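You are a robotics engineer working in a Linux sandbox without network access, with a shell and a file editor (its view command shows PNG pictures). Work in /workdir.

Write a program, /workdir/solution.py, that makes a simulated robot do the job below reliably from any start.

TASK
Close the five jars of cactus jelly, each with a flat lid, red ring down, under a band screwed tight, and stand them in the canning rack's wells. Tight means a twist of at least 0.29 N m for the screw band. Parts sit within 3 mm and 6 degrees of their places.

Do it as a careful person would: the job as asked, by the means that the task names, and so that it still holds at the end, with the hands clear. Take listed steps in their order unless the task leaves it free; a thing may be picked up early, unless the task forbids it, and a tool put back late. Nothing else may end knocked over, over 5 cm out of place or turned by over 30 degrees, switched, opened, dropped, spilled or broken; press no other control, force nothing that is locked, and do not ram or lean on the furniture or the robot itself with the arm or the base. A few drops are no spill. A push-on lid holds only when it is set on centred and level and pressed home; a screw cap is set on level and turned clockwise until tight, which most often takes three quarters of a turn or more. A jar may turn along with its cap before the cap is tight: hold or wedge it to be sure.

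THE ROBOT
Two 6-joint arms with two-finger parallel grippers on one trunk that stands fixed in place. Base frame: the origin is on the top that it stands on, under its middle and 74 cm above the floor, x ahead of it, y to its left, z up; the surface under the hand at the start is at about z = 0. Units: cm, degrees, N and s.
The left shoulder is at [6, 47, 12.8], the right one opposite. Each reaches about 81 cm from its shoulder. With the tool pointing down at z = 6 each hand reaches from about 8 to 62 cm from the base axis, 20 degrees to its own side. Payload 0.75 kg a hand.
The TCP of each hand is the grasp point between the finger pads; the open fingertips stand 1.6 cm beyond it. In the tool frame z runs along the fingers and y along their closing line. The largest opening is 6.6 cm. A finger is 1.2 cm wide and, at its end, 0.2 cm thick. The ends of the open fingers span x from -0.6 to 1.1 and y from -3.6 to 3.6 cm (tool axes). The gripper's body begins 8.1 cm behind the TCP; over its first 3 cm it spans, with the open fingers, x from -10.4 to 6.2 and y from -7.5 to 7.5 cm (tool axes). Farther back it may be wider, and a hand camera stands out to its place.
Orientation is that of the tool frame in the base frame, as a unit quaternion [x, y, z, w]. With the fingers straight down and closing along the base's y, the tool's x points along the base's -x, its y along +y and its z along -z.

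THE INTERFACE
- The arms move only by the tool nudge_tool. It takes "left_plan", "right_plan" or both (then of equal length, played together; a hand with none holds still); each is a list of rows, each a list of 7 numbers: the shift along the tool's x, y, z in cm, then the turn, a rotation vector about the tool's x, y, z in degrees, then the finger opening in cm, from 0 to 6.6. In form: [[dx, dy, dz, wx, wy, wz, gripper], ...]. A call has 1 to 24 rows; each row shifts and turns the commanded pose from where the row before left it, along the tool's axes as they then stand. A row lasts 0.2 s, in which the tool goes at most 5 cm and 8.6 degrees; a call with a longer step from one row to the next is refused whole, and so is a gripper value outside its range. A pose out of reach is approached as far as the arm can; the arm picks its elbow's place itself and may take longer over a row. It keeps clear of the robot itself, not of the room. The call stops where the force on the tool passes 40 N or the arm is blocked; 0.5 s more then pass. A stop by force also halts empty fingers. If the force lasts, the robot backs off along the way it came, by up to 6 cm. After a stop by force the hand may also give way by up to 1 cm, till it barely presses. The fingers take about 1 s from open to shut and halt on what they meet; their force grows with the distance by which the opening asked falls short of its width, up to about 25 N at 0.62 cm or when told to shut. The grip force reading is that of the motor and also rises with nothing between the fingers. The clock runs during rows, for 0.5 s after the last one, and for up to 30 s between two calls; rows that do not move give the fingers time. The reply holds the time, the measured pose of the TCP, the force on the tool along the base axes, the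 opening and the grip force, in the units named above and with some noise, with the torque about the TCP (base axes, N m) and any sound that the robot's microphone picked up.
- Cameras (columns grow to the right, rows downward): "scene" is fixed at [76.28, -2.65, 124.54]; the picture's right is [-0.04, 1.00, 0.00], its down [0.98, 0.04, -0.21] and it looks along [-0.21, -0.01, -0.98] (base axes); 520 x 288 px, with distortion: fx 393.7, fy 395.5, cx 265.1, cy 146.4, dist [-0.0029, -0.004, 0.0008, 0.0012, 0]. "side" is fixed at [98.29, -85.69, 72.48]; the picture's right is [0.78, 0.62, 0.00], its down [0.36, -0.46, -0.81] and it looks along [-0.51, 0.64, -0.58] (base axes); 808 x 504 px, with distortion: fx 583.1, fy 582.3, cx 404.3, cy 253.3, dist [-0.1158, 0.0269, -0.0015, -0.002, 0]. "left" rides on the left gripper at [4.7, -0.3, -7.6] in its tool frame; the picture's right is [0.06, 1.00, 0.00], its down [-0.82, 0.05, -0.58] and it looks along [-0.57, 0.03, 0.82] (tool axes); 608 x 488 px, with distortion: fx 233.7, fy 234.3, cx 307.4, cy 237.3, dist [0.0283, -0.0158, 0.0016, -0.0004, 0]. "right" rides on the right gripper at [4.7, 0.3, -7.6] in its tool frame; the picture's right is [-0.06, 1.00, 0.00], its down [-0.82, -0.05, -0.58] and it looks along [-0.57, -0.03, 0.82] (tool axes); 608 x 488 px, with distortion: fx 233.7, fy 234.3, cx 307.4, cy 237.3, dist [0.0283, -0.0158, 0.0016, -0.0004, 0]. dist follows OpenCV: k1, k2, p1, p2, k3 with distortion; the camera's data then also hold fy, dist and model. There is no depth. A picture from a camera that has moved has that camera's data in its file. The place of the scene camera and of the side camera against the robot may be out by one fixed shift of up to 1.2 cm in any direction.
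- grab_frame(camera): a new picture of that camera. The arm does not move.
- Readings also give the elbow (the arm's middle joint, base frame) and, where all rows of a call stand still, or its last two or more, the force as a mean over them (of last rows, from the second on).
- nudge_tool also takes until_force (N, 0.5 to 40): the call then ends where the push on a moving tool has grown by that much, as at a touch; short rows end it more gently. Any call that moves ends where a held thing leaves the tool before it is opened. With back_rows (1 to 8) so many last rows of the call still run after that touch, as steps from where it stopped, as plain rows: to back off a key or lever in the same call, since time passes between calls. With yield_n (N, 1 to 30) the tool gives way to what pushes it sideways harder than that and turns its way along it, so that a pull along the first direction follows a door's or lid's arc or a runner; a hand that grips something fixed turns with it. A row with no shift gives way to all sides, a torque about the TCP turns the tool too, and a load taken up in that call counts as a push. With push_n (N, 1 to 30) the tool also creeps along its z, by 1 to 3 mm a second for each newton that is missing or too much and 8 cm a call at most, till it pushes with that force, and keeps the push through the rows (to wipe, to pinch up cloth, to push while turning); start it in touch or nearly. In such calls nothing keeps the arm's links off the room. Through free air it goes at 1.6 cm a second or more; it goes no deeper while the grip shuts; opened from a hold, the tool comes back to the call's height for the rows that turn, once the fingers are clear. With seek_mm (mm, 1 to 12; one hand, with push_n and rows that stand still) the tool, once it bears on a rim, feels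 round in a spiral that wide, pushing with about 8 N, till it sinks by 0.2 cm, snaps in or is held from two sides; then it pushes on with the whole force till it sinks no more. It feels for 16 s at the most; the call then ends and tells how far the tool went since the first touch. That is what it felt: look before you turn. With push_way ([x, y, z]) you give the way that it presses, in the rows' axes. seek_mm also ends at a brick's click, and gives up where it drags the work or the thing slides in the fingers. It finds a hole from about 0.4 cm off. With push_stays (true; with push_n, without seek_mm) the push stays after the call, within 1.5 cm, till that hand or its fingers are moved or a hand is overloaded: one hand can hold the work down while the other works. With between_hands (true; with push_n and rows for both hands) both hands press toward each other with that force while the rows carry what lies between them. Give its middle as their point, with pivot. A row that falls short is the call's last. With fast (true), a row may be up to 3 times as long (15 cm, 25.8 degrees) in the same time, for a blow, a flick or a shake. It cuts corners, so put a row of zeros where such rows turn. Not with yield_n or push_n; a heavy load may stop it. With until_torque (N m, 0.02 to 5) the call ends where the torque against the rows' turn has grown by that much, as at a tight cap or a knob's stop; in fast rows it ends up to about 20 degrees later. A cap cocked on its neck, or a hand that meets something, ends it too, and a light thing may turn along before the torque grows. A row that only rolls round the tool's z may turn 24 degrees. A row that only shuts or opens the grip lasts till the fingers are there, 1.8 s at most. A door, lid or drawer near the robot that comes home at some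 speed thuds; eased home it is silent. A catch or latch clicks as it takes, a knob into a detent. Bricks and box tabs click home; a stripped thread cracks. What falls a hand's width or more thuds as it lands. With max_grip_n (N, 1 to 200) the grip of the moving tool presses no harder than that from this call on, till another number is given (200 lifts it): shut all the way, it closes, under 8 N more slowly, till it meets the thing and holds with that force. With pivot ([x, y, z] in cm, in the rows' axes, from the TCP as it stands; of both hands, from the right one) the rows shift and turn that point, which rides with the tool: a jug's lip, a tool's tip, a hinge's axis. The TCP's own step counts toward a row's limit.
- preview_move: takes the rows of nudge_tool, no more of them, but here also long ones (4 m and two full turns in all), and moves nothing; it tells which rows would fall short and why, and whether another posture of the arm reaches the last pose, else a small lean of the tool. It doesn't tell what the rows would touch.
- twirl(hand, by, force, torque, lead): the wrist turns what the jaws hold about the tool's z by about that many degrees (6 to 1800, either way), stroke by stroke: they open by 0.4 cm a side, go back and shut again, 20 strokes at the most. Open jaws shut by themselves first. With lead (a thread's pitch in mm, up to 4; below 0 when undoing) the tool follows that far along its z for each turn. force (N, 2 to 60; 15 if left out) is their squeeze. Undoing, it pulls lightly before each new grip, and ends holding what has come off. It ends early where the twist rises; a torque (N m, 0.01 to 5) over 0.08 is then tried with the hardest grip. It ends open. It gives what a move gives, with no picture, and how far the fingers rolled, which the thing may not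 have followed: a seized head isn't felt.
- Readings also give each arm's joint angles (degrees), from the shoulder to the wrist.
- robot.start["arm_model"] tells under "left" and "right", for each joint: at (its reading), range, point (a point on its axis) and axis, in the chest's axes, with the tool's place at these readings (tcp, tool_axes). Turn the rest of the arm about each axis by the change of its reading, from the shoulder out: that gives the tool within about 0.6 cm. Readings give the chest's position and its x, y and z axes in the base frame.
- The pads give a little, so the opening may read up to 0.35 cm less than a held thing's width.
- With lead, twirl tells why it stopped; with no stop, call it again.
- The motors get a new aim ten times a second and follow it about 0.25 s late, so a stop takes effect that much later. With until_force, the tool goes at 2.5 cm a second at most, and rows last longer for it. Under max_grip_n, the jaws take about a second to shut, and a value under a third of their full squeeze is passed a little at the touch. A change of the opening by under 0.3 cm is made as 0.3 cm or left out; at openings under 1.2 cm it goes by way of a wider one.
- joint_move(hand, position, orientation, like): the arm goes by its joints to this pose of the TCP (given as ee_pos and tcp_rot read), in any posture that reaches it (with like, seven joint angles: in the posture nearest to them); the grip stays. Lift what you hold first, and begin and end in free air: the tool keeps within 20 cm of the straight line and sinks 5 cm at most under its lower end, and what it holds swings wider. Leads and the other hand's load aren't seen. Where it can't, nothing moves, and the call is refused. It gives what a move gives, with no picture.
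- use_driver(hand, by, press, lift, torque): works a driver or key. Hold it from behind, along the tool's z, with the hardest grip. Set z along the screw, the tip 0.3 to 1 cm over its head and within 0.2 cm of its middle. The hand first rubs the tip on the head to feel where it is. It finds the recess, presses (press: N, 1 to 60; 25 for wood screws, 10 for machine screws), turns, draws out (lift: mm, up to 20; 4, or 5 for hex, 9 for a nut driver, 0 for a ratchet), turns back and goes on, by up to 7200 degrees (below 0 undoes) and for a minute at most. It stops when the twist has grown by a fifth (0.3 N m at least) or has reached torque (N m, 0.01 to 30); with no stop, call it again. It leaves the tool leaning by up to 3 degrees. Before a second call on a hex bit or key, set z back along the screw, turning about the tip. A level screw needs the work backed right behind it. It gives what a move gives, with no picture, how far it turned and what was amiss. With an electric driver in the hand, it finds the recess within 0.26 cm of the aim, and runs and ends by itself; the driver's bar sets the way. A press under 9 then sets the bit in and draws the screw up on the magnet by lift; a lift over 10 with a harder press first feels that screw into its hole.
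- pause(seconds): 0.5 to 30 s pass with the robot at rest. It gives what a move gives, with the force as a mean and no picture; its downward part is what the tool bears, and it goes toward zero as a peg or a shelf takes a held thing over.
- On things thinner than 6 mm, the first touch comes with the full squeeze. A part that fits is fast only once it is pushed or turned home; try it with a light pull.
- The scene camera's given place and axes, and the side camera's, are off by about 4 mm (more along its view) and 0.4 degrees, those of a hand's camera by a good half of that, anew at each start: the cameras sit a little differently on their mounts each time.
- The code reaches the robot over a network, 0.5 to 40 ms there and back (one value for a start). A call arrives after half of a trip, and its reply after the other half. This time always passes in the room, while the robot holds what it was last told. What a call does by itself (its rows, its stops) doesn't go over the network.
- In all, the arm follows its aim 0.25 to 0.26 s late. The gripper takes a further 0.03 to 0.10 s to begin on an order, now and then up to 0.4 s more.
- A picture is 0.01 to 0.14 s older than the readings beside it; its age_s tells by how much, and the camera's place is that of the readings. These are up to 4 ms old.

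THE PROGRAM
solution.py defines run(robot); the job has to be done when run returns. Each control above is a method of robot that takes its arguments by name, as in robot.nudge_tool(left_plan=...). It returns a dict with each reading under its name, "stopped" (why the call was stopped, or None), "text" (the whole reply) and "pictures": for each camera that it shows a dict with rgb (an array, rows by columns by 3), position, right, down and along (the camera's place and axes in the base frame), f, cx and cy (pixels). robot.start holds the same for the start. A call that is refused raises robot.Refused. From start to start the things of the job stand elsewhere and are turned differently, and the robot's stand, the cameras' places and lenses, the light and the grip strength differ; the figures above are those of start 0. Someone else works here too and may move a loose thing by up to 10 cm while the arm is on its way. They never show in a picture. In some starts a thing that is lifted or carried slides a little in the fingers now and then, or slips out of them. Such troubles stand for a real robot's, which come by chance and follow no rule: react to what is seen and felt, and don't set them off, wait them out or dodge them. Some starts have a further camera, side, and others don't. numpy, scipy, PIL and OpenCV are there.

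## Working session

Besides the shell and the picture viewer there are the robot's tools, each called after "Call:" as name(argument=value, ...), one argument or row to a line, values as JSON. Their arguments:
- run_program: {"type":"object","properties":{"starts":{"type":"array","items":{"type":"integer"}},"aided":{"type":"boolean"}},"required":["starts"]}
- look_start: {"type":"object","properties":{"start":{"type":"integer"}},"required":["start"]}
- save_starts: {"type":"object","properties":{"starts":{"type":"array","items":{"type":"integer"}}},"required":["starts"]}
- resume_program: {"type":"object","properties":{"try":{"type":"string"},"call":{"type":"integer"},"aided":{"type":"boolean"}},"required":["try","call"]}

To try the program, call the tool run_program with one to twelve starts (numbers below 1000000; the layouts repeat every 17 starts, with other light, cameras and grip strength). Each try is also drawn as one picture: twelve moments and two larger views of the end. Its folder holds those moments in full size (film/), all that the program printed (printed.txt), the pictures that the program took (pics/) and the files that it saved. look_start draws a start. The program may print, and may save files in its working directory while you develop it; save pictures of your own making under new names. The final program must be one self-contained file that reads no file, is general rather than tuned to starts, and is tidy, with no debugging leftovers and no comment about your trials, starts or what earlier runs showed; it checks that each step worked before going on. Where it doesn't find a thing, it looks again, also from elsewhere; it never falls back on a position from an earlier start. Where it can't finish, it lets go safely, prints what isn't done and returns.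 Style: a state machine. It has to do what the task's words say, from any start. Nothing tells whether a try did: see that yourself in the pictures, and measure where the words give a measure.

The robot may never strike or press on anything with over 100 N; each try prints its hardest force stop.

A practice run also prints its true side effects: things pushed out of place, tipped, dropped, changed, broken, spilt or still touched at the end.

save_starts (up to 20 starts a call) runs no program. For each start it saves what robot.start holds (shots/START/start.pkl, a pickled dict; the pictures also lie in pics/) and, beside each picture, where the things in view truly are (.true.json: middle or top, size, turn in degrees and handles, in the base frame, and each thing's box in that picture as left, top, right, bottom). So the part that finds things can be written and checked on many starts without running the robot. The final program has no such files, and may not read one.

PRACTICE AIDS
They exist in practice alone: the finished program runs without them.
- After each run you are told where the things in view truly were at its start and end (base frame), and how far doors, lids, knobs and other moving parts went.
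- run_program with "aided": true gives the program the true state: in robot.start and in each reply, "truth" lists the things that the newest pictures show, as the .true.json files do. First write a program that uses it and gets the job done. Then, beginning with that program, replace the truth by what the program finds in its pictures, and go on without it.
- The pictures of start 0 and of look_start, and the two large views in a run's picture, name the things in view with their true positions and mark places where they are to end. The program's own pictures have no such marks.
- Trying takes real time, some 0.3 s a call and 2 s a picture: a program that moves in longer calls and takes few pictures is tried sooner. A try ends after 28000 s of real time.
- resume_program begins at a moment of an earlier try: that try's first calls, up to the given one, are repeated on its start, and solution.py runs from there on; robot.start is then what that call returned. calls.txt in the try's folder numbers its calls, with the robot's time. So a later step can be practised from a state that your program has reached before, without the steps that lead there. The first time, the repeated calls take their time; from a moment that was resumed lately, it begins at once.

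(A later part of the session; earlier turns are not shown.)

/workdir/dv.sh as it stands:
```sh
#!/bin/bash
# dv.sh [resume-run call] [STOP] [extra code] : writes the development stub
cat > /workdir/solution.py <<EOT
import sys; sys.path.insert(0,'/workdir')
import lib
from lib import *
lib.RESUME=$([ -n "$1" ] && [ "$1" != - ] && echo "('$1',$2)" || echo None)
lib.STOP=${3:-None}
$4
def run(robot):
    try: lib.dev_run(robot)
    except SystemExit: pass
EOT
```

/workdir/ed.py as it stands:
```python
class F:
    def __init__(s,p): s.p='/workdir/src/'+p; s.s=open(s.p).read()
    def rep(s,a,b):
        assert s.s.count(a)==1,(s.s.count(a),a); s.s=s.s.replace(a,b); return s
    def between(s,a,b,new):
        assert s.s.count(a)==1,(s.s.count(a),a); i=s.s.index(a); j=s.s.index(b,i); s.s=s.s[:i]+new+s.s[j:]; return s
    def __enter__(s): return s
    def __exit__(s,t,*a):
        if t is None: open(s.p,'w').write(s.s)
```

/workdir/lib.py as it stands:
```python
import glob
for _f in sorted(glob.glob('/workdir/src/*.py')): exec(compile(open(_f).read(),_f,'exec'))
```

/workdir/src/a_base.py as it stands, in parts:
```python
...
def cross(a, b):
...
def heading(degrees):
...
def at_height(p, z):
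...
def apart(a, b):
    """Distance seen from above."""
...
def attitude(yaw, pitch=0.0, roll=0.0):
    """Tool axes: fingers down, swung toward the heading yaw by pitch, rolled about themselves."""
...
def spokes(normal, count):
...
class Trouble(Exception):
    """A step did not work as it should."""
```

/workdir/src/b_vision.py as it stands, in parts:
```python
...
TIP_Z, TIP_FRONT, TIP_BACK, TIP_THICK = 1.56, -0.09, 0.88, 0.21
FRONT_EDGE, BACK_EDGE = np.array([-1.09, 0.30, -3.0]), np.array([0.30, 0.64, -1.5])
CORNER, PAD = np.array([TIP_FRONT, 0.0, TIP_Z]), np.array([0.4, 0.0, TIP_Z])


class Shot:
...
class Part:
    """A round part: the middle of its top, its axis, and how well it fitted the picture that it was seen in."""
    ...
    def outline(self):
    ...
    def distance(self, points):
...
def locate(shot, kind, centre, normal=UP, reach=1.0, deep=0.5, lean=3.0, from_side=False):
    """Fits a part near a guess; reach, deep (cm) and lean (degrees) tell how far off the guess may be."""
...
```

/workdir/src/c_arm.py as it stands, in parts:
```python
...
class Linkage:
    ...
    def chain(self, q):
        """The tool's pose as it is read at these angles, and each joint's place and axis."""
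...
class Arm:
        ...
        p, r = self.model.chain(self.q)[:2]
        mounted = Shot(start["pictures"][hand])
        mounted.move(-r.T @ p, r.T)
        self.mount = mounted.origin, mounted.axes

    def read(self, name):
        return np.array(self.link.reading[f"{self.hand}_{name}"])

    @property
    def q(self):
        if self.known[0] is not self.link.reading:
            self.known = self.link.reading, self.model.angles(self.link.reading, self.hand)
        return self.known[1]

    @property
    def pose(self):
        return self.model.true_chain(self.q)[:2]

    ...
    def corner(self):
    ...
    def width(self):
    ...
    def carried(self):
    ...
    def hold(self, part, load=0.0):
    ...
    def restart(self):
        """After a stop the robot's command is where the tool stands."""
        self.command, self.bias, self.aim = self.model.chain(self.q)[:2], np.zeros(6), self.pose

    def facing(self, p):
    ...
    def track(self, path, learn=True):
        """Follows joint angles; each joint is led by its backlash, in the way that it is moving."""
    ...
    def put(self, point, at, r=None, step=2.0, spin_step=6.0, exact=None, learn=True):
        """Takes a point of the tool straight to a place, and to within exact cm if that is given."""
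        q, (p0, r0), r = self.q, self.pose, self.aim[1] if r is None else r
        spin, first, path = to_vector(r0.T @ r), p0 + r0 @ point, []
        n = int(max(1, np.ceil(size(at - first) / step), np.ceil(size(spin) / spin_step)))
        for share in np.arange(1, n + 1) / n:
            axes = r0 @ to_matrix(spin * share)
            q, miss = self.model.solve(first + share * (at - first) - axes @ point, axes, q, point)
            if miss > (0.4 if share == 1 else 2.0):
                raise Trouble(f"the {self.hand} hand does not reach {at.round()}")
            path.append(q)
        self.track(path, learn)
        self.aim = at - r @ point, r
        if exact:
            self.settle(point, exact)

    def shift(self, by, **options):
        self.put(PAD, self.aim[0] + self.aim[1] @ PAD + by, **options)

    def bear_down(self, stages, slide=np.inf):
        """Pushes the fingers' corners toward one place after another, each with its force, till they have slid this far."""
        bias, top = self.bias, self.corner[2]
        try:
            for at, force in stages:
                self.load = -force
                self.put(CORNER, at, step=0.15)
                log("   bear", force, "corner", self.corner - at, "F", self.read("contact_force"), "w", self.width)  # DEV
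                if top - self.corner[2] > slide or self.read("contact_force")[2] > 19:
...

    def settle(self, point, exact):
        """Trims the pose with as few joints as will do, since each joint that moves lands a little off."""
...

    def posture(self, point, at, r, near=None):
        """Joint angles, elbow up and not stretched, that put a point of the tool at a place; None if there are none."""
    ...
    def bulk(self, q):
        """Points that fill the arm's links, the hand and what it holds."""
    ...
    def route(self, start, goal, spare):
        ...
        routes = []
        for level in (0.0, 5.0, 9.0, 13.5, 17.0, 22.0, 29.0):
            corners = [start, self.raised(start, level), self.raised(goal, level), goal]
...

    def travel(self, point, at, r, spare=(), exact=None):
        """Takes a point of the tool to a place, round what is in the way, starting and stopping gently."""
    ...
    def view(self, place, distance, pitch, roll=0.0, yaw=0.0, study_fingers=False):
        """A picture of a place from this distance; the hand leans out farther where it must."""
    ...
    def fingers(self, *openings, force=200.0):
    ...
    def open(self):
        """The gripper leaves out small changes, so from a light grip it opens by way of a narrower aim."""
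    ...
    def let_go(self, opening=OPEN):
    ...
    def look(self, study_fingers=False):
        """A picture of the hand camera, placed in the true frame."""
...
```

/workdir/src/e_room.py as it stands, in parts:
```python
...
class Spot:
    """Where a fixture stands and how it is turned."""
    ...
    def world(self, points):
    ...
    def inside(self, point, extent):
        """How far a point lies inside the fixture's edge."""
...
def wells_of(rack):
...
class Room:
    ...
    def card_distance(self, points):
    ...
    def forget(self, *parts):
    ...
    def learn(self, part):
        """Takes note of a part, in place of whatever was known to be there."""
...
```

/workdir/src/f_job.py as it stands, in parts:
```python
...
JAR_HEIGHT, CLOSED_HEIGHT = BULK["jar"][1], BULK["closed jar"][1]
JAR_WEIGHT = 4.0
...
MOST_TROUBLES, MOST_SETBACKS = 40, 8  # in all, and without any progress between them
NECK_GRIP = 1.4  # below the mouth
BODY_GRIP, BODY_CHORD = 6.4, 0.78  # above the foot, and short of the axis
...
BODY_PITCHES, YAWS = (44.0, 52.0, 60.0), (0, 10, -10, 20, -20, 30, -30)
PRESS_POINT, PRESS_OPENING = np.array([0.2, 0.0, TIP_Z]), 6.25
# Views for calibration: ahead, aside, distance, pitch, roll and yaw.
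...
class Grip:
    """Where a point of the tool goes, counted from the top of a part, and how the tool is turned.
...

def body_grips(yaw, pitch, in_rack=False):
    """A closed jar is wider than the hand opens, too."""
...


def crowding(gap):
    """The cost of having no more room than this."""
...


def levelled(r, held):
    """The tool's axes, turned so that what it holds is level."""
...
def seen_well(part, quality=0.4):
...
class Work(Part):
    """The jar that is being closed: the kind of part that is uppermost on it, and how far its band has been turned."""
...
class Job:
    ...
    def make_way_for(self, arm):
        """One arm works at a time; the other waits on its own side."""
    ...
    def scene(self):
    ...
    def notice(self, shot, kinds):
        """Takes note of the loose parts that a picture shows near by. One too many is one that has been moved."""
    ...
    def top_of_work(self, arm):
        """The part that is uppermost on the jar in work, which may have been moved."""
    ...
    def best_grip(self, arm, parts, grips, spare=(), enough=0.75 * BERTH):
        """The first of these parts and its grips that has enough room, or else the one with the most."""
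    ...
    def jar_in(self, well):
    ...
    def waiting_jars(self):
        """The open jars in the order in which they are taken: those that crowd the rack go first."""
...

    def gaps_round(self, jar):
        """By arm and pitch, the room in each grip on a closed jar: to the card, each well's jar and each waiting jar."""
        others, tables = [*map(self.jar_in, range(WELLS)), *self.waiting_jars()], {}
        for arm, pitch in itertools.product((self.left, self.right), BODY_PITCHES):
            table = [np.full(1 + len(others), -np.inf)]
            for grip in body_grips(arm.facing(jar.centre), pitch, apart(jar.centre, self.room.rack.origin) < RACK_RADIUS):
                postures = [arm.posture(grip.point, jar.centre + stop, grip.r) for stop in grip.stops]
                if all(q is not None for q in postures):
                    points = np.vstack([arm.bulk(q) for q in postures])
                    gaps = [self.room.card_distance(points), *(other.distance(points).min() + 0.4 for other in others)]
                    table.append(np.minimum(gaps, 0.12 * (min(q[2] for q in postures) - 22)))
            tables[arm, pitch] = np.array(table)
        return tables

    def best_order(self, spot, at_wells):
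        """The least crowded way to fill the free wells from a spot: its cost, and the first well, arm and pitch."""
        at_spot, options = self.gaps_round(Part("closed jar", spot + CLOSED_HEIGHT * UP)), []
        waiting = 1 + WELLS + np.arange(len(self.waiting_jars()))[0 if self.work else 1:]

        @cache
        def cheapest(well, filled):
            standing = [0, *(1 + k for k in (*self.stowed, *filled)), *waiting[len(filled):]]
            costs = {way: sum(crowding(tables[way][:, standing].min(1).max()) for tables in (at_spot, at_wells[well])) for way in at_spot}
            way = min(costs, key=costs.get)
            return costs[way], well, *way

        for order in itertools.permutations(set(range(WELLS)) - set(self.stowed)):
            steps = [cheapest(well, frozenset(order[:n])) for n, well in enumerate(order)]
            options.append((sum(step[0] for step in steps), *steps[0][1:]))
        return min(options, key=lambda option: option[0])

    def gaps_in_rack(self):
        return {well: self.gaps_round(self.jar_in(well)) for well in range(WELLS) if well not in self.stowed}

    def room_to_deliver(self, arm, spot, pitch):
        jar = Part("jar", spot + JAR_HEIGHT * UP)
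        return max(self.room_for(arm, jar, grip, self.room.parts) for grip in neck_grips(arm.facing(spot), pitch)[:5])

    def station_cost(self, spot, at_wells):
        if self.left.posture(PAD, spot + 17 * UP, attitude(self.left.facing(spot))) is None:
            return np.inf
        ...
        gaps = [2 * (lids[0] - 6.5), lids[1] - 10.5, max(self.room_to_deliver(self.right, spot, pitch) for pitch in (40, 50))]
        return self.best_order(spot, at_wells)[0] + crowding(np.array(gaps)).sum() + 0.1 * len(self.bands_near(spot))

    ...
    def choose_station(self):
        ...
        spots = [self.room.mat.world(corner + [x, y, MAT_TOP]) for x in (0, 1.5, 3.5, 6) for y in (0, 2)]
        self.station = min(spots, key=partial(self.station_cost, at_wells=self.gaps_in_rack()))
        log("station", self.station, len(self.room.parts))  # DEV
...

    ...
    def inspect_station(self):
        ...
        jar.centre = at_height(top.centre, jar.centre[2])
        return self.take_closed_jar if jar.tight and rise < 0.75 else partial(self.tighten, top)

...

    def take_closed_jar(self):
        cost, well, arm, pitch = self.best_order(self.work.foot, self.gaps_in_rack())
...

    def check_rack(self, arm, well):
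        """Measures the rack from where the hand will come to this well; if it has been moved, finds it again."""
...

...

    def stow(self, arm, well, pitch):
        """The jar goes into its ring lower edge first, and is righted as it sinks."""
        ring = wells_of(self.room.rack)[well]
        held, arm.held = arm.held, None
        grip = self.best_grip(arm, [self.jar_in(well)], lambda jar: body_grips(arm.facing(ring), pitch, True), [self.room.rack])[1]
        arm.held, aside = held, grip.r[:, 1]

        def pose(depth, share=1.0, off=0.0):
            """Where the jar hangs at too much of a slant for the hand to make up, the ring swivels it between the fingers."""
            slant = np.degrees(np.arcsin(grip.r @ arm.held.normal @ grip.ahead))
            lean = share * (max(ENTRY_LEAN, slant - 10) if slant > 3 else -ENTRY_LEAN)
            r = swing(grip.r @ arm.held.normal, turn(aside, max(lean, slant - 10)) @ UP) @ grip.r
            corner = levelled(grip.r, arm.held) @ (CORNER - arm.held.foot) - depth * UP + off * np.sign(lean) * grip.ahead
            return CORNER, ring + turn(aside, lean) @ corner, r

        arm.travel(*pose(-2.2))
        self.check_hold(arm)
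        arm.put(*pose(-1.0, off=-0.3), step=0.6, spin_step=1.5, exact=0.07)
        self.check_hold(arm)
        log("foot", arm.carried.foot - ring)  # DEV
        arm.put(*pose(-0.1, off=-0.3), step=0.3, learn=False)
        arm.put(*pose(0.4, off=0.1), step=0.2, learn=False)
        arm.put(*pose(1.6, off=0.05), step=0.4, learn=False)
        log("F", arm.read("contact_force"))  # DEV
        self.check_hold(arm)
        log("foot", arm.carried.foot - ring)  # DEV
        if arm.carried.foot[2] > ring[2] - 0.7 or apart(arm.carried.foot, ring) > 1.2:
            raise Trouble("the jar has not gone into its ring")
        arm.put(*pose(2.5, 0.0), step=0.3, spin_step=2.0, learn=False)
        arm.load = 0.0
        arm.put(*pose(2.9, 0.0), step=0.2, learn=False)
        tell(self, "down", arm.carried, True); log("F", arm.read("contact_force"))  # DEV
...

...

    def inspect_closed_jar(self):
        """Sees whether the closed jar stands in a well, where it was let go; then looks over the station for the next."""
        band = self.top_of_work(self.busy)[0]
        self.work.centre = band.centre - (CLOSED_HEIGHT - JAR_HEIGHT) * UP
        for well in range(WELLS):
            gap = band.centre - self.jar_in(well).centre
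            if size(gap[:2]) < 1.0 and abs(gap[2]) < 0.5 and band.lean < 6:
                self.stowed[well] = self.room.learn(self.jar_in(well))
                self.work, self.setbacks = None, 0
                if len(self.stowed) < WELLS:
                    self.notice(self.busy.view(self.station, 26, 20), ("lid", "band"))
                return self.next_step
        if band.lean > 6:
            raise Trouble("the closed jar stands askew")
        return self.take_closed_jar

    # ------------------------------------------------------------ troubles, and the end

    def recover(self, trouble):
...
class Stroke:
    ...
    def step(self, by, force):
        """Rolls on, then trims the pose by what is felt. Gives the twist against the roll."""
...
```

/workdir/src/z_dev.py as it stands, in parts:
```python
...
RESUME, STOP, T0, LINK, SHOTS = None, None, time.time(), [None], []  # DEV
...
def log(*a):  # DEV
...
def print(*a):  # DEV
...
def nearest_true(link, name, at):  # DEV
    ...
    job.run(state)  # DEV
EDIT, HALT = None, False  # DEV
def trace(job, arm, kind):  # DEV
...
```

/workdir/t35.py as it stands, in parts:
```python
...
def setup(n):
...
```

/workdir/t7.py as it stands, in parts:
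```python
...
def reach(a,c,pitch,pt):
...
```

```bash
cd /workdir && cat > t37.py <<'E'
from t35 import *
d=float(sys.argv[1]); G=np.array([0.88+0.2*d,0,1.56-d])
def best(job,arm,foot,pitch,offs=(0,10,-10,20,-20)):
    out=[]
    for off in offs:
        r=attitude(arm.facing(foot)+off,pitch); drop=max((r@(G-[0.88,0,1.56]))[2],0)
        qs=[arm.posture(G,foot+h*UP,r) for h in (8.4,10.02+drop+1.0)]
        if all(q is not None for q in qs): out.append((min(job.room.card_distance(arm.bulk(q)) for q in qs),off,qs[0]))
    return max(out,key=lambda o:min(o[0],3)-0.01*abs(o[1])) if out else None
def layout(n):
    job,s,tr=setup(n); room=job.room
    t=[t for t in (tr['things'] if isinstance(tr,dict) else tr) if 'rack' in t['name']][0]
    room.shift(at_height(t['centre'],0)-room.rack.origin); room.rack=Spot(*t['centre'][:2],t['yaw']+18)
    return job,s,tr
if __name__=='__main__':
  for n in range(17):
    job,s,tr=layout(n); room=job.room
    st=room.mat.world(np.array([3.8,3.8,1.0])-np.array([*MAT_SIZE,0])/2)
    st2=room.mat.world(np.array([8.8,3.8,1.0])-np.array([*MAT_SIZE,0])/2)
    for name,foot in [('st',st),('s5',st2)]+[('w%d'%k,at_height(w,0.8)) for k,w in enumerate(wells_of(room.rack))]:
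        if apart(foot,job.right.shoulder)<64: continue
        line='L%-2d %s '%(n,name)
        for arm in job.arms:
            line+=' | %s %.0f '%(arm.hand[0],apart(foot,arm.shoulder))
            for pitch in (55,65,75,85):
                if arm is job.left and name[0]=='s': continue
                b=best(job,arm,foot,pitch); line+=' %11s'%('-' if b is None else '%.1f/%d/%d'%(min(b[0],9),b[1],b[2][4]))
        print(line)
E
OMP_NUM_THREADS=1 python -u t37.py 5
```

```text
L0  st  | l 43  | r 70    1.5/20/36   2.4/20/25   1.1/10/-8  2.7/20/-31
L0  s5  | l 46  | r 72            -   2.6/20/29    1.6/0/-2  3.3/20/-28
L0  w4  | l 65     9.0/0/13    9.0/0/-2   9.0/0/-17   9.0/0/-32 | r 67     8.5/0/17     8.7/0/0   8.6/0/-14   8.5/0/-29
L1  st  | l 50  | r 66   -0.1/10/19     0.1/0/0   0.1/0/-14 -0.1/20/-36
L1  s5  | l 53  | r 69    -0.3/0/22    -0.4/0/5  -0.4/0/-10 -0.2/10/-27
L1  w4  | l 73            -    9.0/0/18     9.0/0/0   9.0/0/-14 | r 67    2.2/20/28     1.6/0/0  2.7/20/-26  2.6/20/-36
L2  st  | l 52  | r 68    3.0/10/23     2.4/0/3  4.3/20/-25  3.4/10/-29
L2  s5  | l 55  | r 71    2.9/10/31   3.2/10/11    3.0/0/-6  3.9/10/-23
L2  w0  | l 67     5.1/0/17     5.3/0/1   5.3/0/-14   5.1/0/-28 | r 65     7.7/0/14    7.8/0/-1   7.8/0/-17   7.6/0/-31
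L2  w3  | l 83            -           -           -           - | r 66     9.0/0/15     9.0/0/0   9.0/0/-16   9.0/0/-31
L2  w4  | l 76            -           -           -    4.4/0/-7 | r 71     8.8/0/28     9.0/0/9    9.0/0/-6   9.0/0/-21
L3  st  | l 43  | r 69    0.3/20/34   1.1/20/24   -0.4/0/-9  1.3/20/-32
L3  s5  | l 46  | r 72            -   1.2/20/28    0.2/0/-3  1.9/20/-29
L3  w0  | l 72            -    9.0/0/13    9.0/0/-3   9.0/0/-18 | r 71     8.0/0/28     8.5/0/9    8.6/0/-6   8.4/0/-21
L3  w1  | l 63      9.0/0/9    9.0/0/-5   9.0/0/-21   9.0/0/-35 | r 69     5.7/0/21     5.9/0/4   5.9/0/-11   5.7/0/-25
L4  st  | l 49  | r 66    -0.1/0/15     0.3/0/0  -0.1/0/-15 -0.3/10/-32
L4  s5  | l 53  | r 68    -0.3/0/21    -0.5/0/4  -0.5/0/-11  0.0/20/-34
L4  w4  | l 71     5.4/0/27     5.8/0/9    5.8/0/-6   5.5/0/-21 | r 65     4.0/0/14    4.2/0/-1   4.1/0/-17   3.9/0/-31
L5  st  | l 50  | r 68    -0.5/0/20    -0.3/0/4  -0.4/0/-11  -0.4/0/-26
L5  s5  | l 53  | r 71    -0.5/0/29   -0.5/0/10   -0.5/0/-5  -0.4/0/-20
L5  w4  | l 73            -    9.0/0/17     9.0/0/0   9.0/0/-15 | r 64     3.5/0/12    3.9/0/-3   3.7/0/-18   3.0/0/-33
L6  st  | l 48  | r 67    0.1/10/22     0.1/0/2  0.8/20/-25  0.5/10/-29
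L6  s5  | l 51  | r 70   -0.2/10/28    -0.4/0/7   -0.2/0/-8 -0.0/20/-32
L6  w2  | l 78            -           -           -           - | r 64     6.0/0/12    6.2/0/-3   6.1/0/-18   5.9/0/-33
L6  w3  | l 69     9.0/0/23     9.0/0/6    9.0/0/-9   9.0/0/-24 | r 68     3.0/0/19     3.3/0/2   3.3/0/-12   3.1/0/-27
L7  st  | l 49  | r 67    0.4/20/29     0.0/0/0  1.1/20/-26  1.0/20/-36
L7  s5  | l 53  | r 69    0.2/20/34    -0.1/0/6  0.2/10/-10  0.9/20/-33
L7  w4  | l 74            -           -     7.2/0/3   7.2/0/-12 | r 64     6.2/0/12    6.4/0/-3   6.3/0/-18   5.9/0/-33
L8  st  | l 50  | r 67   -0.1/10/20    -0.4/0/1  0.1/20/-26 -0.0/20/-36
L8  s5  | l 54  | r 70    -0.5/0/24    -0.4/0/7   -0.3/0/-8  -0.4/0/-23
L8  w0  | l 67     9.0/0/18     9.0/0/1   9.0/0/-13   9.0/0/-28 | r 65     2.6/0/13    3.0/0/-2   2.9/0/-17   2.2/0/-32
L8  w4  | l 76            -           -           -           - | r 69    0.8/20/34     0.2/0/6   0.3/10/-9  1.5/20/-32
L9  st  | l 40  | r 70    -0.5/0/27  -0.1/20/26   -0.5/0/-7  0.3/20/-31
L9  s5  | l 44  | r 73            -  -0.4/10/18   -0.5/0/-2  0.9/20/-28
L9  w4  | l 64     9.0/0/12    9.0/0/-3   9.0/0/-18   9.0/0/-33 | r 66     6.4/0/16     6.4/0/0   6.4/0/-15   6.3/0/-29
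L10 st  | l 48  | r 68   -0.2/20/30    -0.1/0/2 -0.2/10/-14 -0.3/10/-29
L10 s5  | l 52  | r 70    -0.5/0/26   -0.3/10/8  -0.3/10/-8  -0.4/0/-22
L10 w1  | l 81            -           -           -           - | r 67    1.7/20/30     0.8/0/2  2.2/20/-26  2.2/20/-35
L10 w2  | l 71     9.0/0/28    9.0/0/10    9.0/0/-6   9.0/0/-21 | r 68   -0.3/10/22    -0.2/0/3  -0.1/0/-12 -0.0/20/-34
L11 st  | l 52  | r 66    0.8/20/28     0.2/0/0  1.1/20/-27  0.9/20/-37
L11 s5  | l 56  | r 69    1.1/20/33     0.1/0/5  0.1/10/-10  1.8/20/-33
L11 w4  | l 76            -           -           -           - | r 68     7.9/0/20     8.1/0/3   8.0/0/-12   7.7/0/-26
L12 st  | l 51  | r 67    3.5/10/20     3.0/0/0  3.1/10/-16  3.6/20/-36
L12 s5  | l 54  | r 69     3.3/0/23     3.6/0/6    3.7/0/-9   3.5/0/-24
L12 w4  | l 73            -    5.0/0/16     5.4/0/0   5.4/0/-16 | r 67     9.0/0/17     9.0/0/1   9.0/0/-14   9.0/0/-29
L13 st  | l 51  | r 66     1.1/0/16     1.4/0/0  1.7/10/-17  1.0/10/-32
L13 s5  | l 54  | r 69    -0.2/0/22    -0.2/0/5  -0.1/0/-10  0.5/20/-33
L13 w2  | l 83            -           -           -           - | r 69     5.6/0/21     5.8/0/4   5.8/0/-11   5.7/0/-26
L13 w3  | l 75            -           -     9.0/0/6    9.0/0/-9 | r 71            -    3.0/0/11    3.1/0/-4   3.1/0/-19
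L13 w4  | l 68     9.0/0/19     9.0/0/3   9.0/0/-12   9.0/0/-27 | r 64     3.5/0/12    3.8/0/-3   3.7/0/-18   3.3/0/-33
L14 st  | l 52  | r 66    0.3/10/20     0.2/0/0  0.3/10/-16  0.1/10/-31
L14 s5  | l 56  | r 70    -0.5/0/24   -0.4/10/6  -0.3/10/-9  -0.4/0/-23
L14 w4  | l 74            -           -     9.0/0/1   9.0/0/-13 | r 68   -0.3/10/23    -0.4/0/3 -0.2/-10/-13 -0.1/20/-34
L15 st  | l 46  | r 68    1.4/20/31     1.2/0/3  2.8/20/-25  2.9/20/-34
L15 s5  | l 49  | r 70    0.8/10/30   2.4/20/26    1.4/0/-7  2.8/20/-31
L15 w4  | l 67     5.6/0/18     5.7/0/1   5.6/0/-13   5.6/0/-28 | r 68     9.0/0/19     9.0/0/3   9.0/0/-12   8.7/0/-27
L16 st  | l 50  | r 65    2.7/20/26    1.8/0/-2  3.2/20/-28  3.1/20/-39
L16 s5  | l 54  | r 67    3.4/20/29     2.2/0/1  4.0/20/-26  3.0/10/-30
```

```bash
cd /workdir && cat > t38.py <<'E'
import sys; sys.argv=['',5]
from t37 import *
import time
for n in range(17):
    job,s,tr=layout(n); room=job.room; out=[]
    for rad in (16.6,18.5):
      for b in range(90,215,8):
        spot=room.rack.origin+rad*heading(b); jar=Part('closed jar',spot+10.02*UP)
        free=min(-room.mat.inside(spot,MAT_SIZE)-3.4,room.card_distance(jar.outline()),-room.board.inside(spot,BOARD_SIZE)-3.4)
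        if free<0.7: continue
        g=[[ (best(job,arm,spot,p,(0,15,-15,30,-30)) or [-9,0])[:2] for p in (30,45,60)] for arm in job.arms]
        out.append((min(max(x[0] for x in g[0]),min(x[0] for x in g[1])),rad,b,spot[:2].round(0),round(free,1),np.array(g)[...,0].ravel().round(1),np.array(g)[1,:,1]))
    out.sort(key=lambda o:-o[0]); print('L%d'%n,len(out)); [print('   ',*o[1:]) for o in out[:2]]
t=time.time(); [job.right.posture(G,spot+8*UP,attitude(30,45)) for _ in range(50)]; print((time.time()-t)/50)
E
OMP_NUM_THREADS=1 python -u t38.py
```

```text
L0 6
    16.6 138 [33.  7.] 2.1 [4.8 4.2 3.3 3.1 3.8 3.2] [15.  0.  0.]
    16.6 146 [32.  5.] 2.1 [3.5 3.  2.5 3.2 3.  2.8] [  0. -15.  30.]
L1 15
    16.6 154 [36. -3.] 3.2 [4.4 4.  3.6 4.4 4.  3.6] [ 0.  0. 30.]
    16.6 202 [ 36. -16.] 3.1 [-9.  -9.   3.3  4.9  3.9  3.3] [ 0.  0. 30.]
L2 19
    16.6 154 [41. -2.] 4.7 [2.9 3.5 6.  6.  6.2 5.4] [0. 0. 0.]
    16.6 162 [40. -4.] 5.7 [1.7 4.1 5.2 6.4 6.1 5. ] [0. 0. 0.]
L3 19
    16.6 162 [36.  1.] 5.9 [6.8 6.4 5.1 4.8 5.1 5. ] [0. 0. 0.]
    16.6 170 [36. -1.] 5.3 [5.7 5.9 4.6 5.5 5.9 4.5] [0. 0. 0.]
L4 0
L5 6
    16.6 138 [37.  0.] 2.6 [3.7 3.3 3.2 3.2 3.  2.9] [15. 15. 30.]
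    16.6 130 [38.  2.] 2.8 [5.4 5.  3.9 2.6 3.  2.9] [ 0. 15. 30.]
L6 15
    16.6 146 [37.  1.] 3.4 [6.  5.6 4.3 3.5 4.2 3.6] [0. 0. 0.]
    16.6 162 [35. -3.] 2.8 [3.9 3.6 3.4 4.2 3.7 3.2] [ 0.  0. 30.]
L7 5
    16.6 130 [39.  1.] 2.4 [4.8 4.  3.5 3.  3.9 2.8] [0. 0. 0.]
    18.5 130 [37.  3.] 0.9 [3.6 2.9 2.3 2.7 2.8 2.6] [15.  0. 30.]
L8 19
    16.6 154 [40. -3.] 5.6 [6.8 6.4 5.4 4.2 3.7 4.4] [ 0.  0. 30.]
    16.6 162 [39. -5.] 5.0 [5.8 5.4 4.5 4.6 3.6 4.8] [ 0.  0. 30.]
L9 2
    16.6 138 [32.  8.] 1.7 [3.2 2.7 2.2 1.4 2.5 2.5] [ 0.  0. 30.]
    16.6 130 [34.  9.] 1.2 [4.8 4.1 3.3 1.  2.6 3.6] [30. 30. 30.]
L10 22
    16.6 202 [ 39. -16.] 5.5 [-9.  -9.   5.2  6.3  4.5  4. ] [ 0.  0. 15.]
    16.6 186 [ 38. -12.] 4.9 [-9.   5.2  4.6  6.   4.4  3.9] [ 0.  0. 15.]
L11 13
    16.6 138 [41.  0.] 1.3 [3.1 3.8 3.1 3.  3.8 3.1] [30.  0.  0.]
    16.6 154 [39. -4.] 2.4 [1.1 2.5 2.9 4.  3.3 2.8] [ 0.  0. 30.]
L12 10
    16.6 138 [38.  2.] 0.8 [4.3 3.4 2.9 3.6 3.3 2.7] [0. 0. 0.]
    16.6 146 [37.  0.] 1.7 [3.  2.6 2.  3.3 2.9 2.6] [-15. -30.  30.]
L13 18
    16.6 170 [41. -7.] 7.4 [6.7 7.4 6.3 6.3 6.4 5.6] [0. 0. 0.]
    16.6 178 [41. -9.] 7.2 [-9.   6.4  5.7  6.9  6.7  5.6] [0. 0. 0.]
L14 10
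    16.6 154 [37. -2.] 2.5 [3.8 3.4 3.  3.8 3.3 2.9] [ 0.  0. 30.]
    16.6 146 [39. -0.] 1.5 [4.9 4.5 3.1 2.5 3.4 3.5] [ 0.  0. 30.]
L15 0
L16 3
    16.6 138 [36. -0.] 1.8 [3.9 3.1 2.6 3.4 3.1 2.9] [ 0.  0. 30.]
    16.6 146 [35. -2.] 1.0 [2.6 2.  1.5 3.1 2.  1.8] [-15.   0.  30.]
0.003054380416870117
```

```bash
cd /workdir && cp -r src old/src_071 && grep -n "corner\b\|bear_down\|\.aim\b" src/*.py | grep -v "^src/b_" | cut -c1-150 && python - <<'E'
from ed import F
with F('c_arm.py') as f:
    f.between("    def bear_down(self","    def settle(self","")
    f.between("    @property\n    def corner(self):","    @property\n    def width(self):","")
    f.rep("""self.command, self.bias, self.aim = self.model.chain(self.q)[:2], np.zeros(6), self.pose
""","""self.command, self.bias, self.aim, self.anchor = self.model.chain(self.q)[:2], np.zeros(6), self.pose, PAD
""")
    f.rep("""        self.track(path, learn)
        self.aim = at - r @ point, r
""","""        self.track(path, learn)
        self.aim, self.anchor = (at - r @ point, r), point
""")
    f.rep("""        self.aim = at - r @ point, r
        if exact:""","""        self.aim, self.anchor = (at - r @ point, r), point
        if exact:""")
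    f.rep("self.put(PAD, self.aim[0] + self.aim[1] @ PAD + by, **options)","self.put(self.anchor, self.aim[0] + self.aim[1] @ self.anchor + by, **options)")
    f.rep("(0.0, 5.0, 9.0, 13.5, 17.0, 22.0, 29.0)","(0.0, 4.0, 6.2, 9.0, 13.2, 17.0, 22.0, 29.0)")
with F('b_vision.py') as f:
    f.rep("""np.array([0.4, 0.0, TIP_Z])
""","""np.array([0.4, 0.0, TIP_Z])
ROOT = np.array([1.88, 0.0, -3.44])  # between the fingers' back edges, where these are as far apart as a band is wide
""")
with F('f_job.py') as f:
    f.between("NECK_GRIP = ","PRESS_POINT, ","""NECK_GRIP, BAND_GRIP = 1.4, 1.7  # below the top of an open jar, and of a closed one
ROOT_PITCHES, YAWS = (32.0, 44.0, 54.0, 62.0, 72.0), (0, 10, -10, 20, -20, 30, -30)
""")
    f.between("def body_grips(","def crowding(",'''def root_grips(yaw, pitch):
    """A closed jar is wider than the fingertips open, so they come down beyond it and their roots take its band."""
    return [Grip(ROOT, -BAND_GRIP * UP, attitude(yaw + off, pitch), ((0.0, 0.0), (0.0, 4.6))) for off in YAWS]


''')
    f.between("    def gaps_round(self","    def room_to_deliver(",'''    def gaps_round(self, jar):
        """By arm and pitch, the room in each grip on a closed jar: to the card, each well's jar and each waiting jar."""
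        others, tables = [*map(self.jar_in, range(WELLS)), *self.waiting_jars()], {}
        for arm, pitch in itertools.product((self.left, self.right), ROOT_PITCHES):
            table = [np.full(1 + len(others), -np.inf)]
            for grip in root_grips(arm.facing(jar.centre), pitch):
                postures = [arm.posture(grip.point, jar.centre + stop, grip.r) for stop in grip.stops]
                if all(q is not None for q in postures):
                    points = np.vstack([arm.bulk(q) for q in postures])
                    gaps = [self.room.card_distance(points) - 0.5, *(other.distance(points).min() + 0.3 for other in others)]
                    table.append(np.minimum(gaps, min(min(0.12 * (q[2] - 22), 1.0 + 0.1 * abs(q[4])) for q in postures)))
            tables[arm, pitch] = np.array(table)
        return tables

    def next_move(self, closed_jar, stands_in):
        """Plans the least crowded way to fill the rack, and gives its first move: the well, the arm and its pitch.

        A jar that neither arm can take all the way is handed over in a well that both reach."""
        free, waiting = set(range(WELLS)) - set(self.stowed), 1 + WELLS + np.arange(len(self.waiting_jars()))
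        places = {well: self.gaps_round(self.jar_in(well)) for well in free}
        places.update(here=self.gaps_round(closed_jar), station=self.gaps_round(Part("closed jar", self.station + CLOSED_HEIGHT * UP)))

        @cache
        def move(source, well, filled):
            standing = [0, *(1 + k for k in (*self.stowed, *filled)), *waiting[len(filled):]]
            costs = {way: 0.2 + sum(crowding(places[end][way][:, standing].min(1).max()) for end in (source, well)) for way in places[well]}
            way = min(costs, key=costs.get)
            return 0.0 if source == "here" and well == stands_in else costs[way], well, *way

        def filling(well, filled):
            source = "station" if filled else "here"
            ways = [[move(source, well, filled)]] + [[move(source, via, filled), move(via, well, filled)] for via in free - filled - {well, stands_in if not filled else None}]
            return min(ways, key=cost)

        def cost(moves):
            return sum(step[0] for step in moves)

        plan = min(([step for n, well in enumerate(order) for step in filling(well, frozenset(order[:n]))]
                    for order in itertools.permutations(free)), key=cost)
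        log("plan", [("%.2f" % c, w, a.hand[0], int(p)) for c, w, a, p in plan])  # DEV
        return plan[0][1:]

''')
    f.rep("def station_cost(self, spot, at_wells):","def station_cost(self, spot):")
    f.rep("return self.best_order(spot, at_wells)[0] + crowding(","return crowding(")
    f.rep("min(spots, key=partial(self.station_cost, at_wells=self.gaps_in_rack()))","min(spots, key=self.station_cost)")
E
cat > t39.py <<'E'
import sys; sys.argv=['',5]
from t37 import *
import time, lib
lib.log=lambda *a: print(*a)
for n in range(17):
    job,s,tr=layout(n); room=job.room
    for t in (tr['things'] if isinstance(tr,dict) else tr):
        if t['name']=='jelly jar' and t['tilt']<20: room.parts.append(Part('jar',at_height(t['centre'],10.6)))
    room.forget(job.waiting_jars()[0])
    job.station=room.mat.world(np.array([3.8,3.8,1.0])-np.array([*MAT_SIZE,0])/2)
    t=time.time(); print('L%d'%n,end=' '); job.next_move(Part('closed jar',job.station+10.02*UP),None)
print(time.time()-t)
E
OMP_NUM_THREADS=1 python -u t39.py | tr -d "'"
```

```text
src/c_arm.py:160:    def corner(self):
src/c_arm.py:186:        self.command, self.bias, self.aim = self.model.chain(self.q)[:2], np.zeros(6), self.pose
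src/c_arm.py:234:        q, (p0, r0), r = self.q, self.pose, self.aim[1] if r is None else r
src/c_arm.py:244:        self.aim = at - r @ point, r
src/c_arm.py:249:        self.put(PAD, self.aim[0] + self.aim[1] @ PAD + by, **options)
src/c_arm.py:251:    def bear_down(self, stages, slide=np.inf):
src/c_arm.py:253:        bias, top = self.bias, self.corner[2]
src/c_arm.py:258:                log("   bear", force, "corner", self.corner - at, "F", self.read("contact_force"), "w", self.width)  # DEV
src/c_arm.py:259:                if top - self.corner[2] > slide or self.read("contact_force")[2] > 19:
src/c_arm.py:263:        self.bias, self.aim = bias, (self.corner - self.aim[1] @ CORNER, self.aim[1])
src/c_arm.py:270:            goal_p, goal_r = self.model.true_chain(self.model.solve(*self.aim, self.q, point)[0])[:2]
src/c_arm.py:352:        self.aim = at - r @ point, r
src/c_arm.py:395:        self.aim = p, r = self.pose
src/f_job.py:348:        """The jars are closed near the corner of the mat that both hands reach; the mat keeps them from turning."""
src/f_job.py:349:        corner = np.array([3.8, 3.8, 0.0]) - np.array([*MAT_SIZE, 0.0]) / 2
src/f_job.py:350:        spots = [self.room.mat.world(corner + [x, y, MAT_TOP]) for x in (0, 1.5, 3.5, 6) for y in (0, 2)]
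src/f_job.py:513:        arm.put(arm.held.centre, top + (height() + 1.0) * UP, levelled(arm.aim[1], arm.held), step=1.0, exact=0.06)
src/f_job.py:526:        lid, back = arm.held, cross(UP, arm.aim[1][:, 1])
src/f_job.py:599:        arm.bear_down([(at + 0.6 * grip.ahead - sink * UP, force) for sink, force in ((0.1, 4), (0.4, 8), (0.7, 11), (1.0, 13))])
src/f_job.py:605:        arm.hold(jar.moved(at_height(arm.corner - at - 0.15 * grip.ahead, 0.0), np.eye(3)), JAR_WEIGHT)
src/f_job.py:642:            corner = levelled(grip.r, arm.held) @ (CORNER - arm.held.foot) - depth * UP + off * np.sign(lean) * grip.ahead
src/f_job.py:643:            return CORNER, ring + turn(aside, lean) @ corner, r
src/f_job.py:667:        at, back = arm.corner, cross(UP, arm.pose[1][:, 1])
src/f_job.py:670:        arm.bear_down([(at + (0.25 + 0.1 * k) * back - 0.25 * k * UP, 3.5 * k) for k in range(1, 6)], slide=0.5)
src/z_dev.py:57:        log("   ~ corner", p + r @ CORNER, "F", F, "w", arm.width, arm.read("finger_force"), "rows", len(rows), t and (t["centre"], t[
L0 plan [(0.27, 3, r, 62), (0.38, 2, r, 62), (0.33, 4, l, 44), (0.22, 0, l, 32), (0.39, 1, l, 32)]
L1 plan [(0.30, 4, l, 72), (0.21, 1, l, 62), (0.38, 3, r, 72), (0.21, 1, l, 62), (0.22, 2, r, 32), (0.26, 1, l, 54), (0.49, 0, l, 32)]
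L2 plan [(0.23, 4, r, 62), (0.41, 3, r, 54), (0.33, 2, r, 54), (0.40, 1, r, 54), (0.57, 0, l, 62)]
L3 plan [(0.20, 2, l, 72), (0.20, 4, r, 72), (0.38, 0, l, 72), (0.39, 3, l, 62), (0.22, 2, l, 32), (0.40, 1, l, 32)]
L4 plan [(0.23, 4, l, 62), (0.21, 1, l, 62), (0.36, 3, r, 32), (0.21, 1, l, 62), (0.21, 2, r, 32), (0.27, 1, l, 54), (0.48, 0, l, 32)]
L5 plan [(0.31, 4, l, 72), (0.21, 1, l, 62), (0.37, 3, r, 32), (0.21, 1, l, 62), (0.21, 2, r, 32), (0.23, 0, l, 44), (0.51, 1, l, 44)]
L6 plan [(0.20, 4, l, 72), (0.20, 2, r, 72), (0.21, 0, l, 62), (0.21, 1, r, 32), (0.24, 0, l, 54), (0.25, 3, l, 62), (0.54, 4, l, 54)]
L7 plan [(0.21, 0, l, 62), (0.20, 3, r, 44), (0.21, 0, l, 62), (0.22, 2, r, 32), (0.21, 0, l, 62), (0.29, 4, r, 32), (0.25, 1, l, 54), (0.54, 0, l, 72)]
L8 plan [(0.21, 1, l, 62), (0.46, 4, r, 62), (0.21, 1, l, 62), (0.37, 3, r, 72), (0.21, 1, l, 62), (0.22, 2, r, 32), (0.25, 1, l, 54), (0.53, 0, l, 62)]
L9 plan [(0.25, 3, l, 62), (0.40, 2, l, 62), (0.34, 4, l, 44), (0.22, 0, l, 32), (0.38, 1, l, 32)]
L10 plan [(0.20, 3, l, 62), (0.28, 1, r, 62), (0.20, 3, l, 62), (0.24, 0, r, 44), (0.20, 3, l, 62), (0.40, 4, r, 72), (0.27, 2, l, 62), (0.58, 3, l, 44)]
L11 plan [(0.37, 3, r, 62), (0.21, 0, l, 62), (0.23, 2, r, 44), (0.21, 0, l, 62), (0.42, 4, r, 44), (0.54, 1, r, 62), (0.56, 0, l, 62)]
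L12 plan [(0.20, 3, r, 62), (0.26, 2, r, 44), (0.39, 4, r, 44), (0.23, 0, l, 44), (0.48, 1, l, 44)]
L13 plan [(0.21, 4, l, 62), (0.24, 3, r, 62), (0.63, 2, r, 72), (0.50, 1, r, 72), (0.57, 0, l, 72), (0.56, 4, l, 54)]
L14 plan [(0.29, 4, l, 72), (0.21, 1, l, 62), (0.38, 3, r, 72), (0.21, 1, l, 62), (0.22, 2, r, 32), (0.25, 1, l, 54), (0.58, 0, l, 44)]
L15 plan [(0.27, 3, r, 62), (0.39, 2, r, 62), (0.40, 4, l, 54), (0.21, 0, l, 32), (0.36, 1, l, 32)]
L16 plan [(0.21, 4, r, 72), (0.38, 3, r, 72), (0.29, 2, r, 72), (0.29, 0, l, 54), (0.58, 1, r, 44)]
4.263418197631836
```

```bash
cd /workdir && python - <<'E'
from ed import F
with F('f_job.py') as f:
    f.rep("costs = {way: 0.2 + sum(crowding(places[end][way][:, standing].min(1).max()) for end in (source, well)) for way in places[well]}",
          "costs = {(arm, pitch): 0.1 + 0.002 * pitch + sum(crowding(places[end][arm, pitch][:, standing].min(1).max()) for end in (source, well))\n                     for arm, pitch in places[well]}")
    f.between("    def take_closed_jar(self):","    def check_rack(",'''    def take_closed_jar(self, well, arm, pitch):
        self.make_way_for(arm).open()
        self.check_rack(arm, well)
        jar = Part("closed jar", self.work.centre + (CLOSED_HEIGHT - JAR_HEIGHT) * UP)
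        grip = self.best_grip(arm, [jar], lambda jar: root_grips(arm.facing(jar.centre), pitch), (self.work, self.room.rack))[1]
        clear = max(grip.r[2] @ (ROOT - PAD), 0.0)
        for back, up, reach in ((6.0, 5.0, 2.0), (0.07 * (pitch - 30), 2.5, 0.8)):
            arm.travel(ROOT, jar.centre - back * grip.ahead + (clear + up) * UP, grip.r, [self.work], exact=0.15)
            band = locate(arm.look(), "band", jar.centre, UP, reach, 0.4 * reach, 2.0)
            log("closed", band.centre - jar.centre, "q %.2f %.2f" % (band.quality, band.shown))  # DEV
            if not seen_well(band):
                raise Trouble("the closed jar is not where it was")
            jar.centre = band.centre
        arm.put(ROOT, jar.centre + (clear + 0.3) * UP, step=0.7, exact=0.06)
        arm.put(ROOT, jar.centre + 0.3 * UP, step=0.35, exact=0.1)
        arm.put(ROOT, jar.centre + grip.offset, step=0.3)
        log("at", arm.pose[0] + arm.pose[1] @ ROOT - jar.centre - grip.offset, arm.read("contact_force"))  # DEV
        arm.hold(jar)
        if not 5.9 < arm.fingers(5.0) < 6.5:
            log("w", arm.width)  # DEV
            raise Trouble("the fingers have missed the closed jar")
        self.room.forget(self.work)
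        self.work, arm.load = None, JAR_WEIGHT
        arm.held.centre -= EY * arm.held.centre[1]
        arm.shift(4.2 * UP, step=0.6)
        return partial(self.stow, arm, well, pitch)

''')
    f.between("    def stow(self, arm, well, pitch):","    def inspect_closed_jar(",'''    def stow(self, arm, well, pitch):
        """The jar hides its ring from the camera, so the hand feels whether it goes in, and tries beside if not."""
        ring, foot = wells_of(self.room.rack)[well], arm.held.foot
        held, arm.held = arm.held, None
        grip = self.best_grip(arm, [self.jar_in(well)], lambda jar: root_grips(arm.facing(ring), pitch), [self.room.rack])[1]
        arm.held = held
        arm.travel(foot, ring + 2.0 * UP, levelled(grip.r, held))
        for beside in PROBES or (0 * UP, *0.4 * spokes(UP, 6)):
            arm.put(foot, ring + beside + 0.8 * UP, step=0.5, exact=0.07)
            arm.put(foot, ring + beside - 1.3 * UP, step=0.3, learn=False)
            log("probe", beside, "foot", arm.carried.foot - ring, "F", arm.read("contact_force"), arm.width)  # DEV
            if arm.carried.foot[2] < ring[2] - 0.7:
                break
            arm.shift(2.1 * UP, step=0.5, learn=False)
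        else:
            raise Trouble("the jar does not go into its ring")
        self.stand(arm, at_height(arm.carried.foot, RACK_FLOOR))
        return self.inspect_closed_jar

    def stand(self, arm, spot):
        """Lowers a closed jar on a spot just under it, and lifts the opened fingers off it."""
        arm.put(arm.held.foot, spot - 0.1 * UP, step=0.3, learn=False)
        arm.load = 0.0
        arm.shift(0 * UP, learn=False)
        log("down", arm.carried.foot - spot, "F", arm.read("contact_force"))  # DEV
        arm.let_go()
        self.work = self.room.learn(Work(spot + JAR_HEIGHT * UP, closed=True))
        arm.shift(2.0 * UP, step=0.4)
        arm.shift(3.0 * UP, step=0.8)

''')
    f.between("    def inspect_closed_jar(","    # ------------------------------------------------------------ troubles",'''    def inspect_closed_jar(self):
        """Sees where the closed jar stands. Once it is in its well, looks over the station for the next."""
        band = self.top_of_work(self.busy)[0]
        if band.lean > 6:
            raise Trouble("the closed jar stands askew")
        self.work.centre = band.centre - (CLOSED_HEIGHT - JAR_HEIGHT) * UP
        stands_in = next((well for well in range(WELLS) if apart(band.centre, self.jar_in(well).centre) < 1.0
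                          and abs(band.centre[2] - self.jar_in(well).centre[2]) < 0.5), None)
        well, arm, pitch = self.next_move(Part("closed jar", band.centre), stands_in)
        if well != stands_in:
            return partial(self.take_closed_jar, well, arm, pitch)
        self.stowed[well] = self.room.learn(self.jar_in(well))
        self.work, self.setbacks = None, 0
        if len(self.stowed) < WELLS:
            self.notice(self.busy.view(self.station, 26, 20), ("lid", "band"))
        return self.next_step

''')
    f.rep("return self.take_closed_jar if jar.tight and rise < 0.75","return self.inspect_closed_jar if jar.tight and rise < 0.75")
with F('z_dev.py') as f:
    f.rep("EDIT, HALT = None, False","EDIT, HALT, PROBES = None, False, None")
E
cat > e9.py <<'E'
from lib import *
def go(job,hand,well,pitch,offs):
    LINK[0]=job.link; arm=getattr(job,hand)
    for a in job.arms: a.anchor=PAD
    def truth(tag):
        F=arm.read('contact_force'); w=arm.width; foot=arm.carried.foot-ring
        job.scene(); t=nearest_true(job.link,'jelly jar',ring+4*UP); k=[u['centre']+[u['yaw']] for u in job.link.truth if 'rack' in u['name']]
        tw=wells_of(Spot(*k[0][:2],k[0][3]+18)); tw=min(tw,key=lambda w:apart(w,ring))
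        B=np.array([ah,sd,UP]).T
        log('  %-5s'%tag,'foot',foot@B,'F',(F@B).round(0),'w',w,'true',((np.array(t['centre'])-4.8*UP-tw)@B).round(1),'tilt',t['tilt'],'rack',k[0])
    job.take_closed_jar(well,arm,pitch)
    ring,foot=wells_of(job.room.rack)[well],arm.held.foot
    r=levelled(attitude(arm.facing(ring),pitch),arm.held); ah=heading(arm.facing(ring)); sd=cross(UP,ah)
    arm.travel(foot,ring+2*UP,r)
    for a,s in offs:
        b=a*ah+s*sd; log('== off',a,s)
        arm.put(foot,ring+b+0.8*UP,step=0.5,exact=0.07); truth('over')
        arm.put(foot,ring+b-1.3*UP,step=0.3,learn=False); truth('down')
        arm.shift(2.1*UP,step=0.5,learn=False)
    raise SystemExit
E
./dv.sh 062_start1 314 None "lib.HALT=True
lib.EDIT=lambda job: __import__('e9').go(job,'left',[k for k in range(5) if wells_of(job.room.rack)[k][1]>-3.5][0],44,[(0,0),(.3,0),(-.3,0),(0,.3),(0,-.3),(.55,0),(-.55,0),(0,.55),(0,-.55),(0,0),(.8,0),(-.8,0),(0,.8),(0,-.8),(0,0)])"; cat solution.py
```

```text
import sys; sys.path.insert(0,'/workdir')
import lib
from lib import *
lib.RESUME=('062_start1',314)
lib.STOP=None
lib.HALT=True
lib.EDIT=lambda job: __import__('e9').go(job,'left',[k for k in range(5) if wells_of(job.room.rack)[k][1]>-3.5][0],44,[(0,0),(.3,0),(-.3,0),(0,.3),(0,-.3),(.55,0),(-.55,0),(0,.55),(0,-.55),(0,0),(.8,0),(-.8,0),(0,.8),(0,-.8),(0,0)])
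def run(robot):
    try: lib.dev_run(robot)
    except SystemExit: pass
```

Call:
resume_program(
  try="062_start1",
  call=314,
  aided=true,
)

```text
start 1: the program crashed; ended at 485 s after 4 calls; force stops 0; side effects: none; picture: runs/072_start1/film.png
truly, at the start (base frame, cm): canning rack middle [51.0, -10.0, 1.9], turned 90.0 degrees; jelly jar middle [47.8, -53.2, 5.8], turned 123.0 degrees; flat lid middle [63.2, 10.9, 2.4], turned 89.0 degrees; jelly jar middle [63.3, -47.1, 5.8], turned 151.0 degrees; flat lid middle [63.4, 21.3, 2.4], turned 89.0 degrees; jelly jar middle [51.7, -39.6, 5.8], turned 93.0 degrees; flat lid middle [63.6, 31.7, 2.4], turned 89.0 degrees; jelly jar middle [37.9, -53.9, 5.8], turned -5.0 degrees; flat lid middle [63.8, 42.1, 2.4], turned 89.0 degrees; jelly jar middle [36.1, -38.5, 5.8], turned 103.0 degrees; flat lid middle [52.3, 16.4, 2.4], turned 89.0 degrees; screw band middle [39.3, 8.8, 1.8], turned 162.0 degrees; screw band middle [36.3, 21.0, 1.8], turned -144.0 degrees; screw band middle [41.6, 32.2, 1.8], turned 89.0 degrees; screw band middle [42.0, 47.5, 1.7], turned -160.0 degrees; screw band middle [52.7, 37.2, 1.8], turned 89.0 degrees
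truly, at the end (base frame, cm): canning rack middle [51.0, -10.0, 1.9], turned 90.0 degrees; jelly jar middle [47.8, -53.2, 5.8], turned 123.0 degrees; flat lid middle [63.1, 10.9, 2.4], turned 89.0 degrees; jelly jar middle [63.3, -47.1, 5.8], turned 151.0 degrees; flat lid middle [63.4, 21.3, 2.4], turned 89.0 degrees; jelly jar middle [39.5, 10.5, 5.8], turned 88.0 degrees; flat lid middle [63.6, 31.7, 2.4], turned 89.0 degrees; jelly jar middle [37.9, -53.9, 5.8], turned -5.0 degrees; flat lid middle [63.9, 42.1, 2.4], turned 89.0 degrees; jelly jar middle [36.1, -38.5, 5.8], turned 103.0 degrees; flat lid middle [39.5, 10.5, 10.6], turned 66.0 degrees; screw band middle [49.7, 25.6, 1.8], turned -172.0 degrees; screw band middle [39.5, 10.5, 10.2], turned 66.0 degrees; screw band middle [41.6, 32.2, 1.8], turned 89.0 degrees; screw band middle [42.0, 47.5, 1.7], turned -160.0 degrees; screw band middle [52.8, 37.2, 1.8], turned 89.0 degrees
Traceback (most recent call last):
  File "solution.py", line 9, in run
    try: lib.dev_run(robot)
         ~~~~~~~~~~~^^^^^^^
  File "/workdir/src/z_dev.py", line 47, in dev_run
    if EDIT: state = EDIT(job) or state  # DEV
                     ~~~~^^^^^
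  File "solution.py", line 7, in <lambda>
    lib.EDIT=lambda job: __import__('e9').go(job,'left',[k for k in range(5) if wells_of(job.room.rack)[k][1]>-3.5][0],44,[(0,0),(.3,0),(-.3,0),(0,.3),(0,-.3),(.55,0),(-.55,0),(0,.55),(0,-.55),(0,0),(.8,0),(-.8,0),(0,.8),(0,-.8),(0,0)])
                         ~~~~~~~~~~~~~~~~~~~^^^^^^^^^^^^^^^^^^^^^^^^^^^^^^^^^^^^^^^^^^^^^^^^^^^^^^^^^^^^^^^^^^^^^^^^^^^^^^^^^^^^^^^^^^^^^^^^^^^^^^^^^^^^^^^^^^^^^^^^^^^^^^^^^^^^^^^^^^^^^^^^^^^^^^^^^^^^^^^^^^^^^^^^^^^^^^^^^^^^^^^^^^^^^^^^
  File "/workdir/e9.py", line 11, in go
    job.take_closed_jar(well,arm,pitch)
    ~~~~~~~~~~~~~~~~~~~^^^^^^^^^^^^^^^^
  File "/workdir/src/f_job.py", line 587, in take_closed_jar
    self.check_rack(arm, well)
    ~~~~~~~~~~~~~~~^^^^^^^^^^^
  File "/workdir/src/f_job.py", line 621, in check_rack
    raise Trouble("the well is not where it was")
lib.Trouble: the well is not where it was
```

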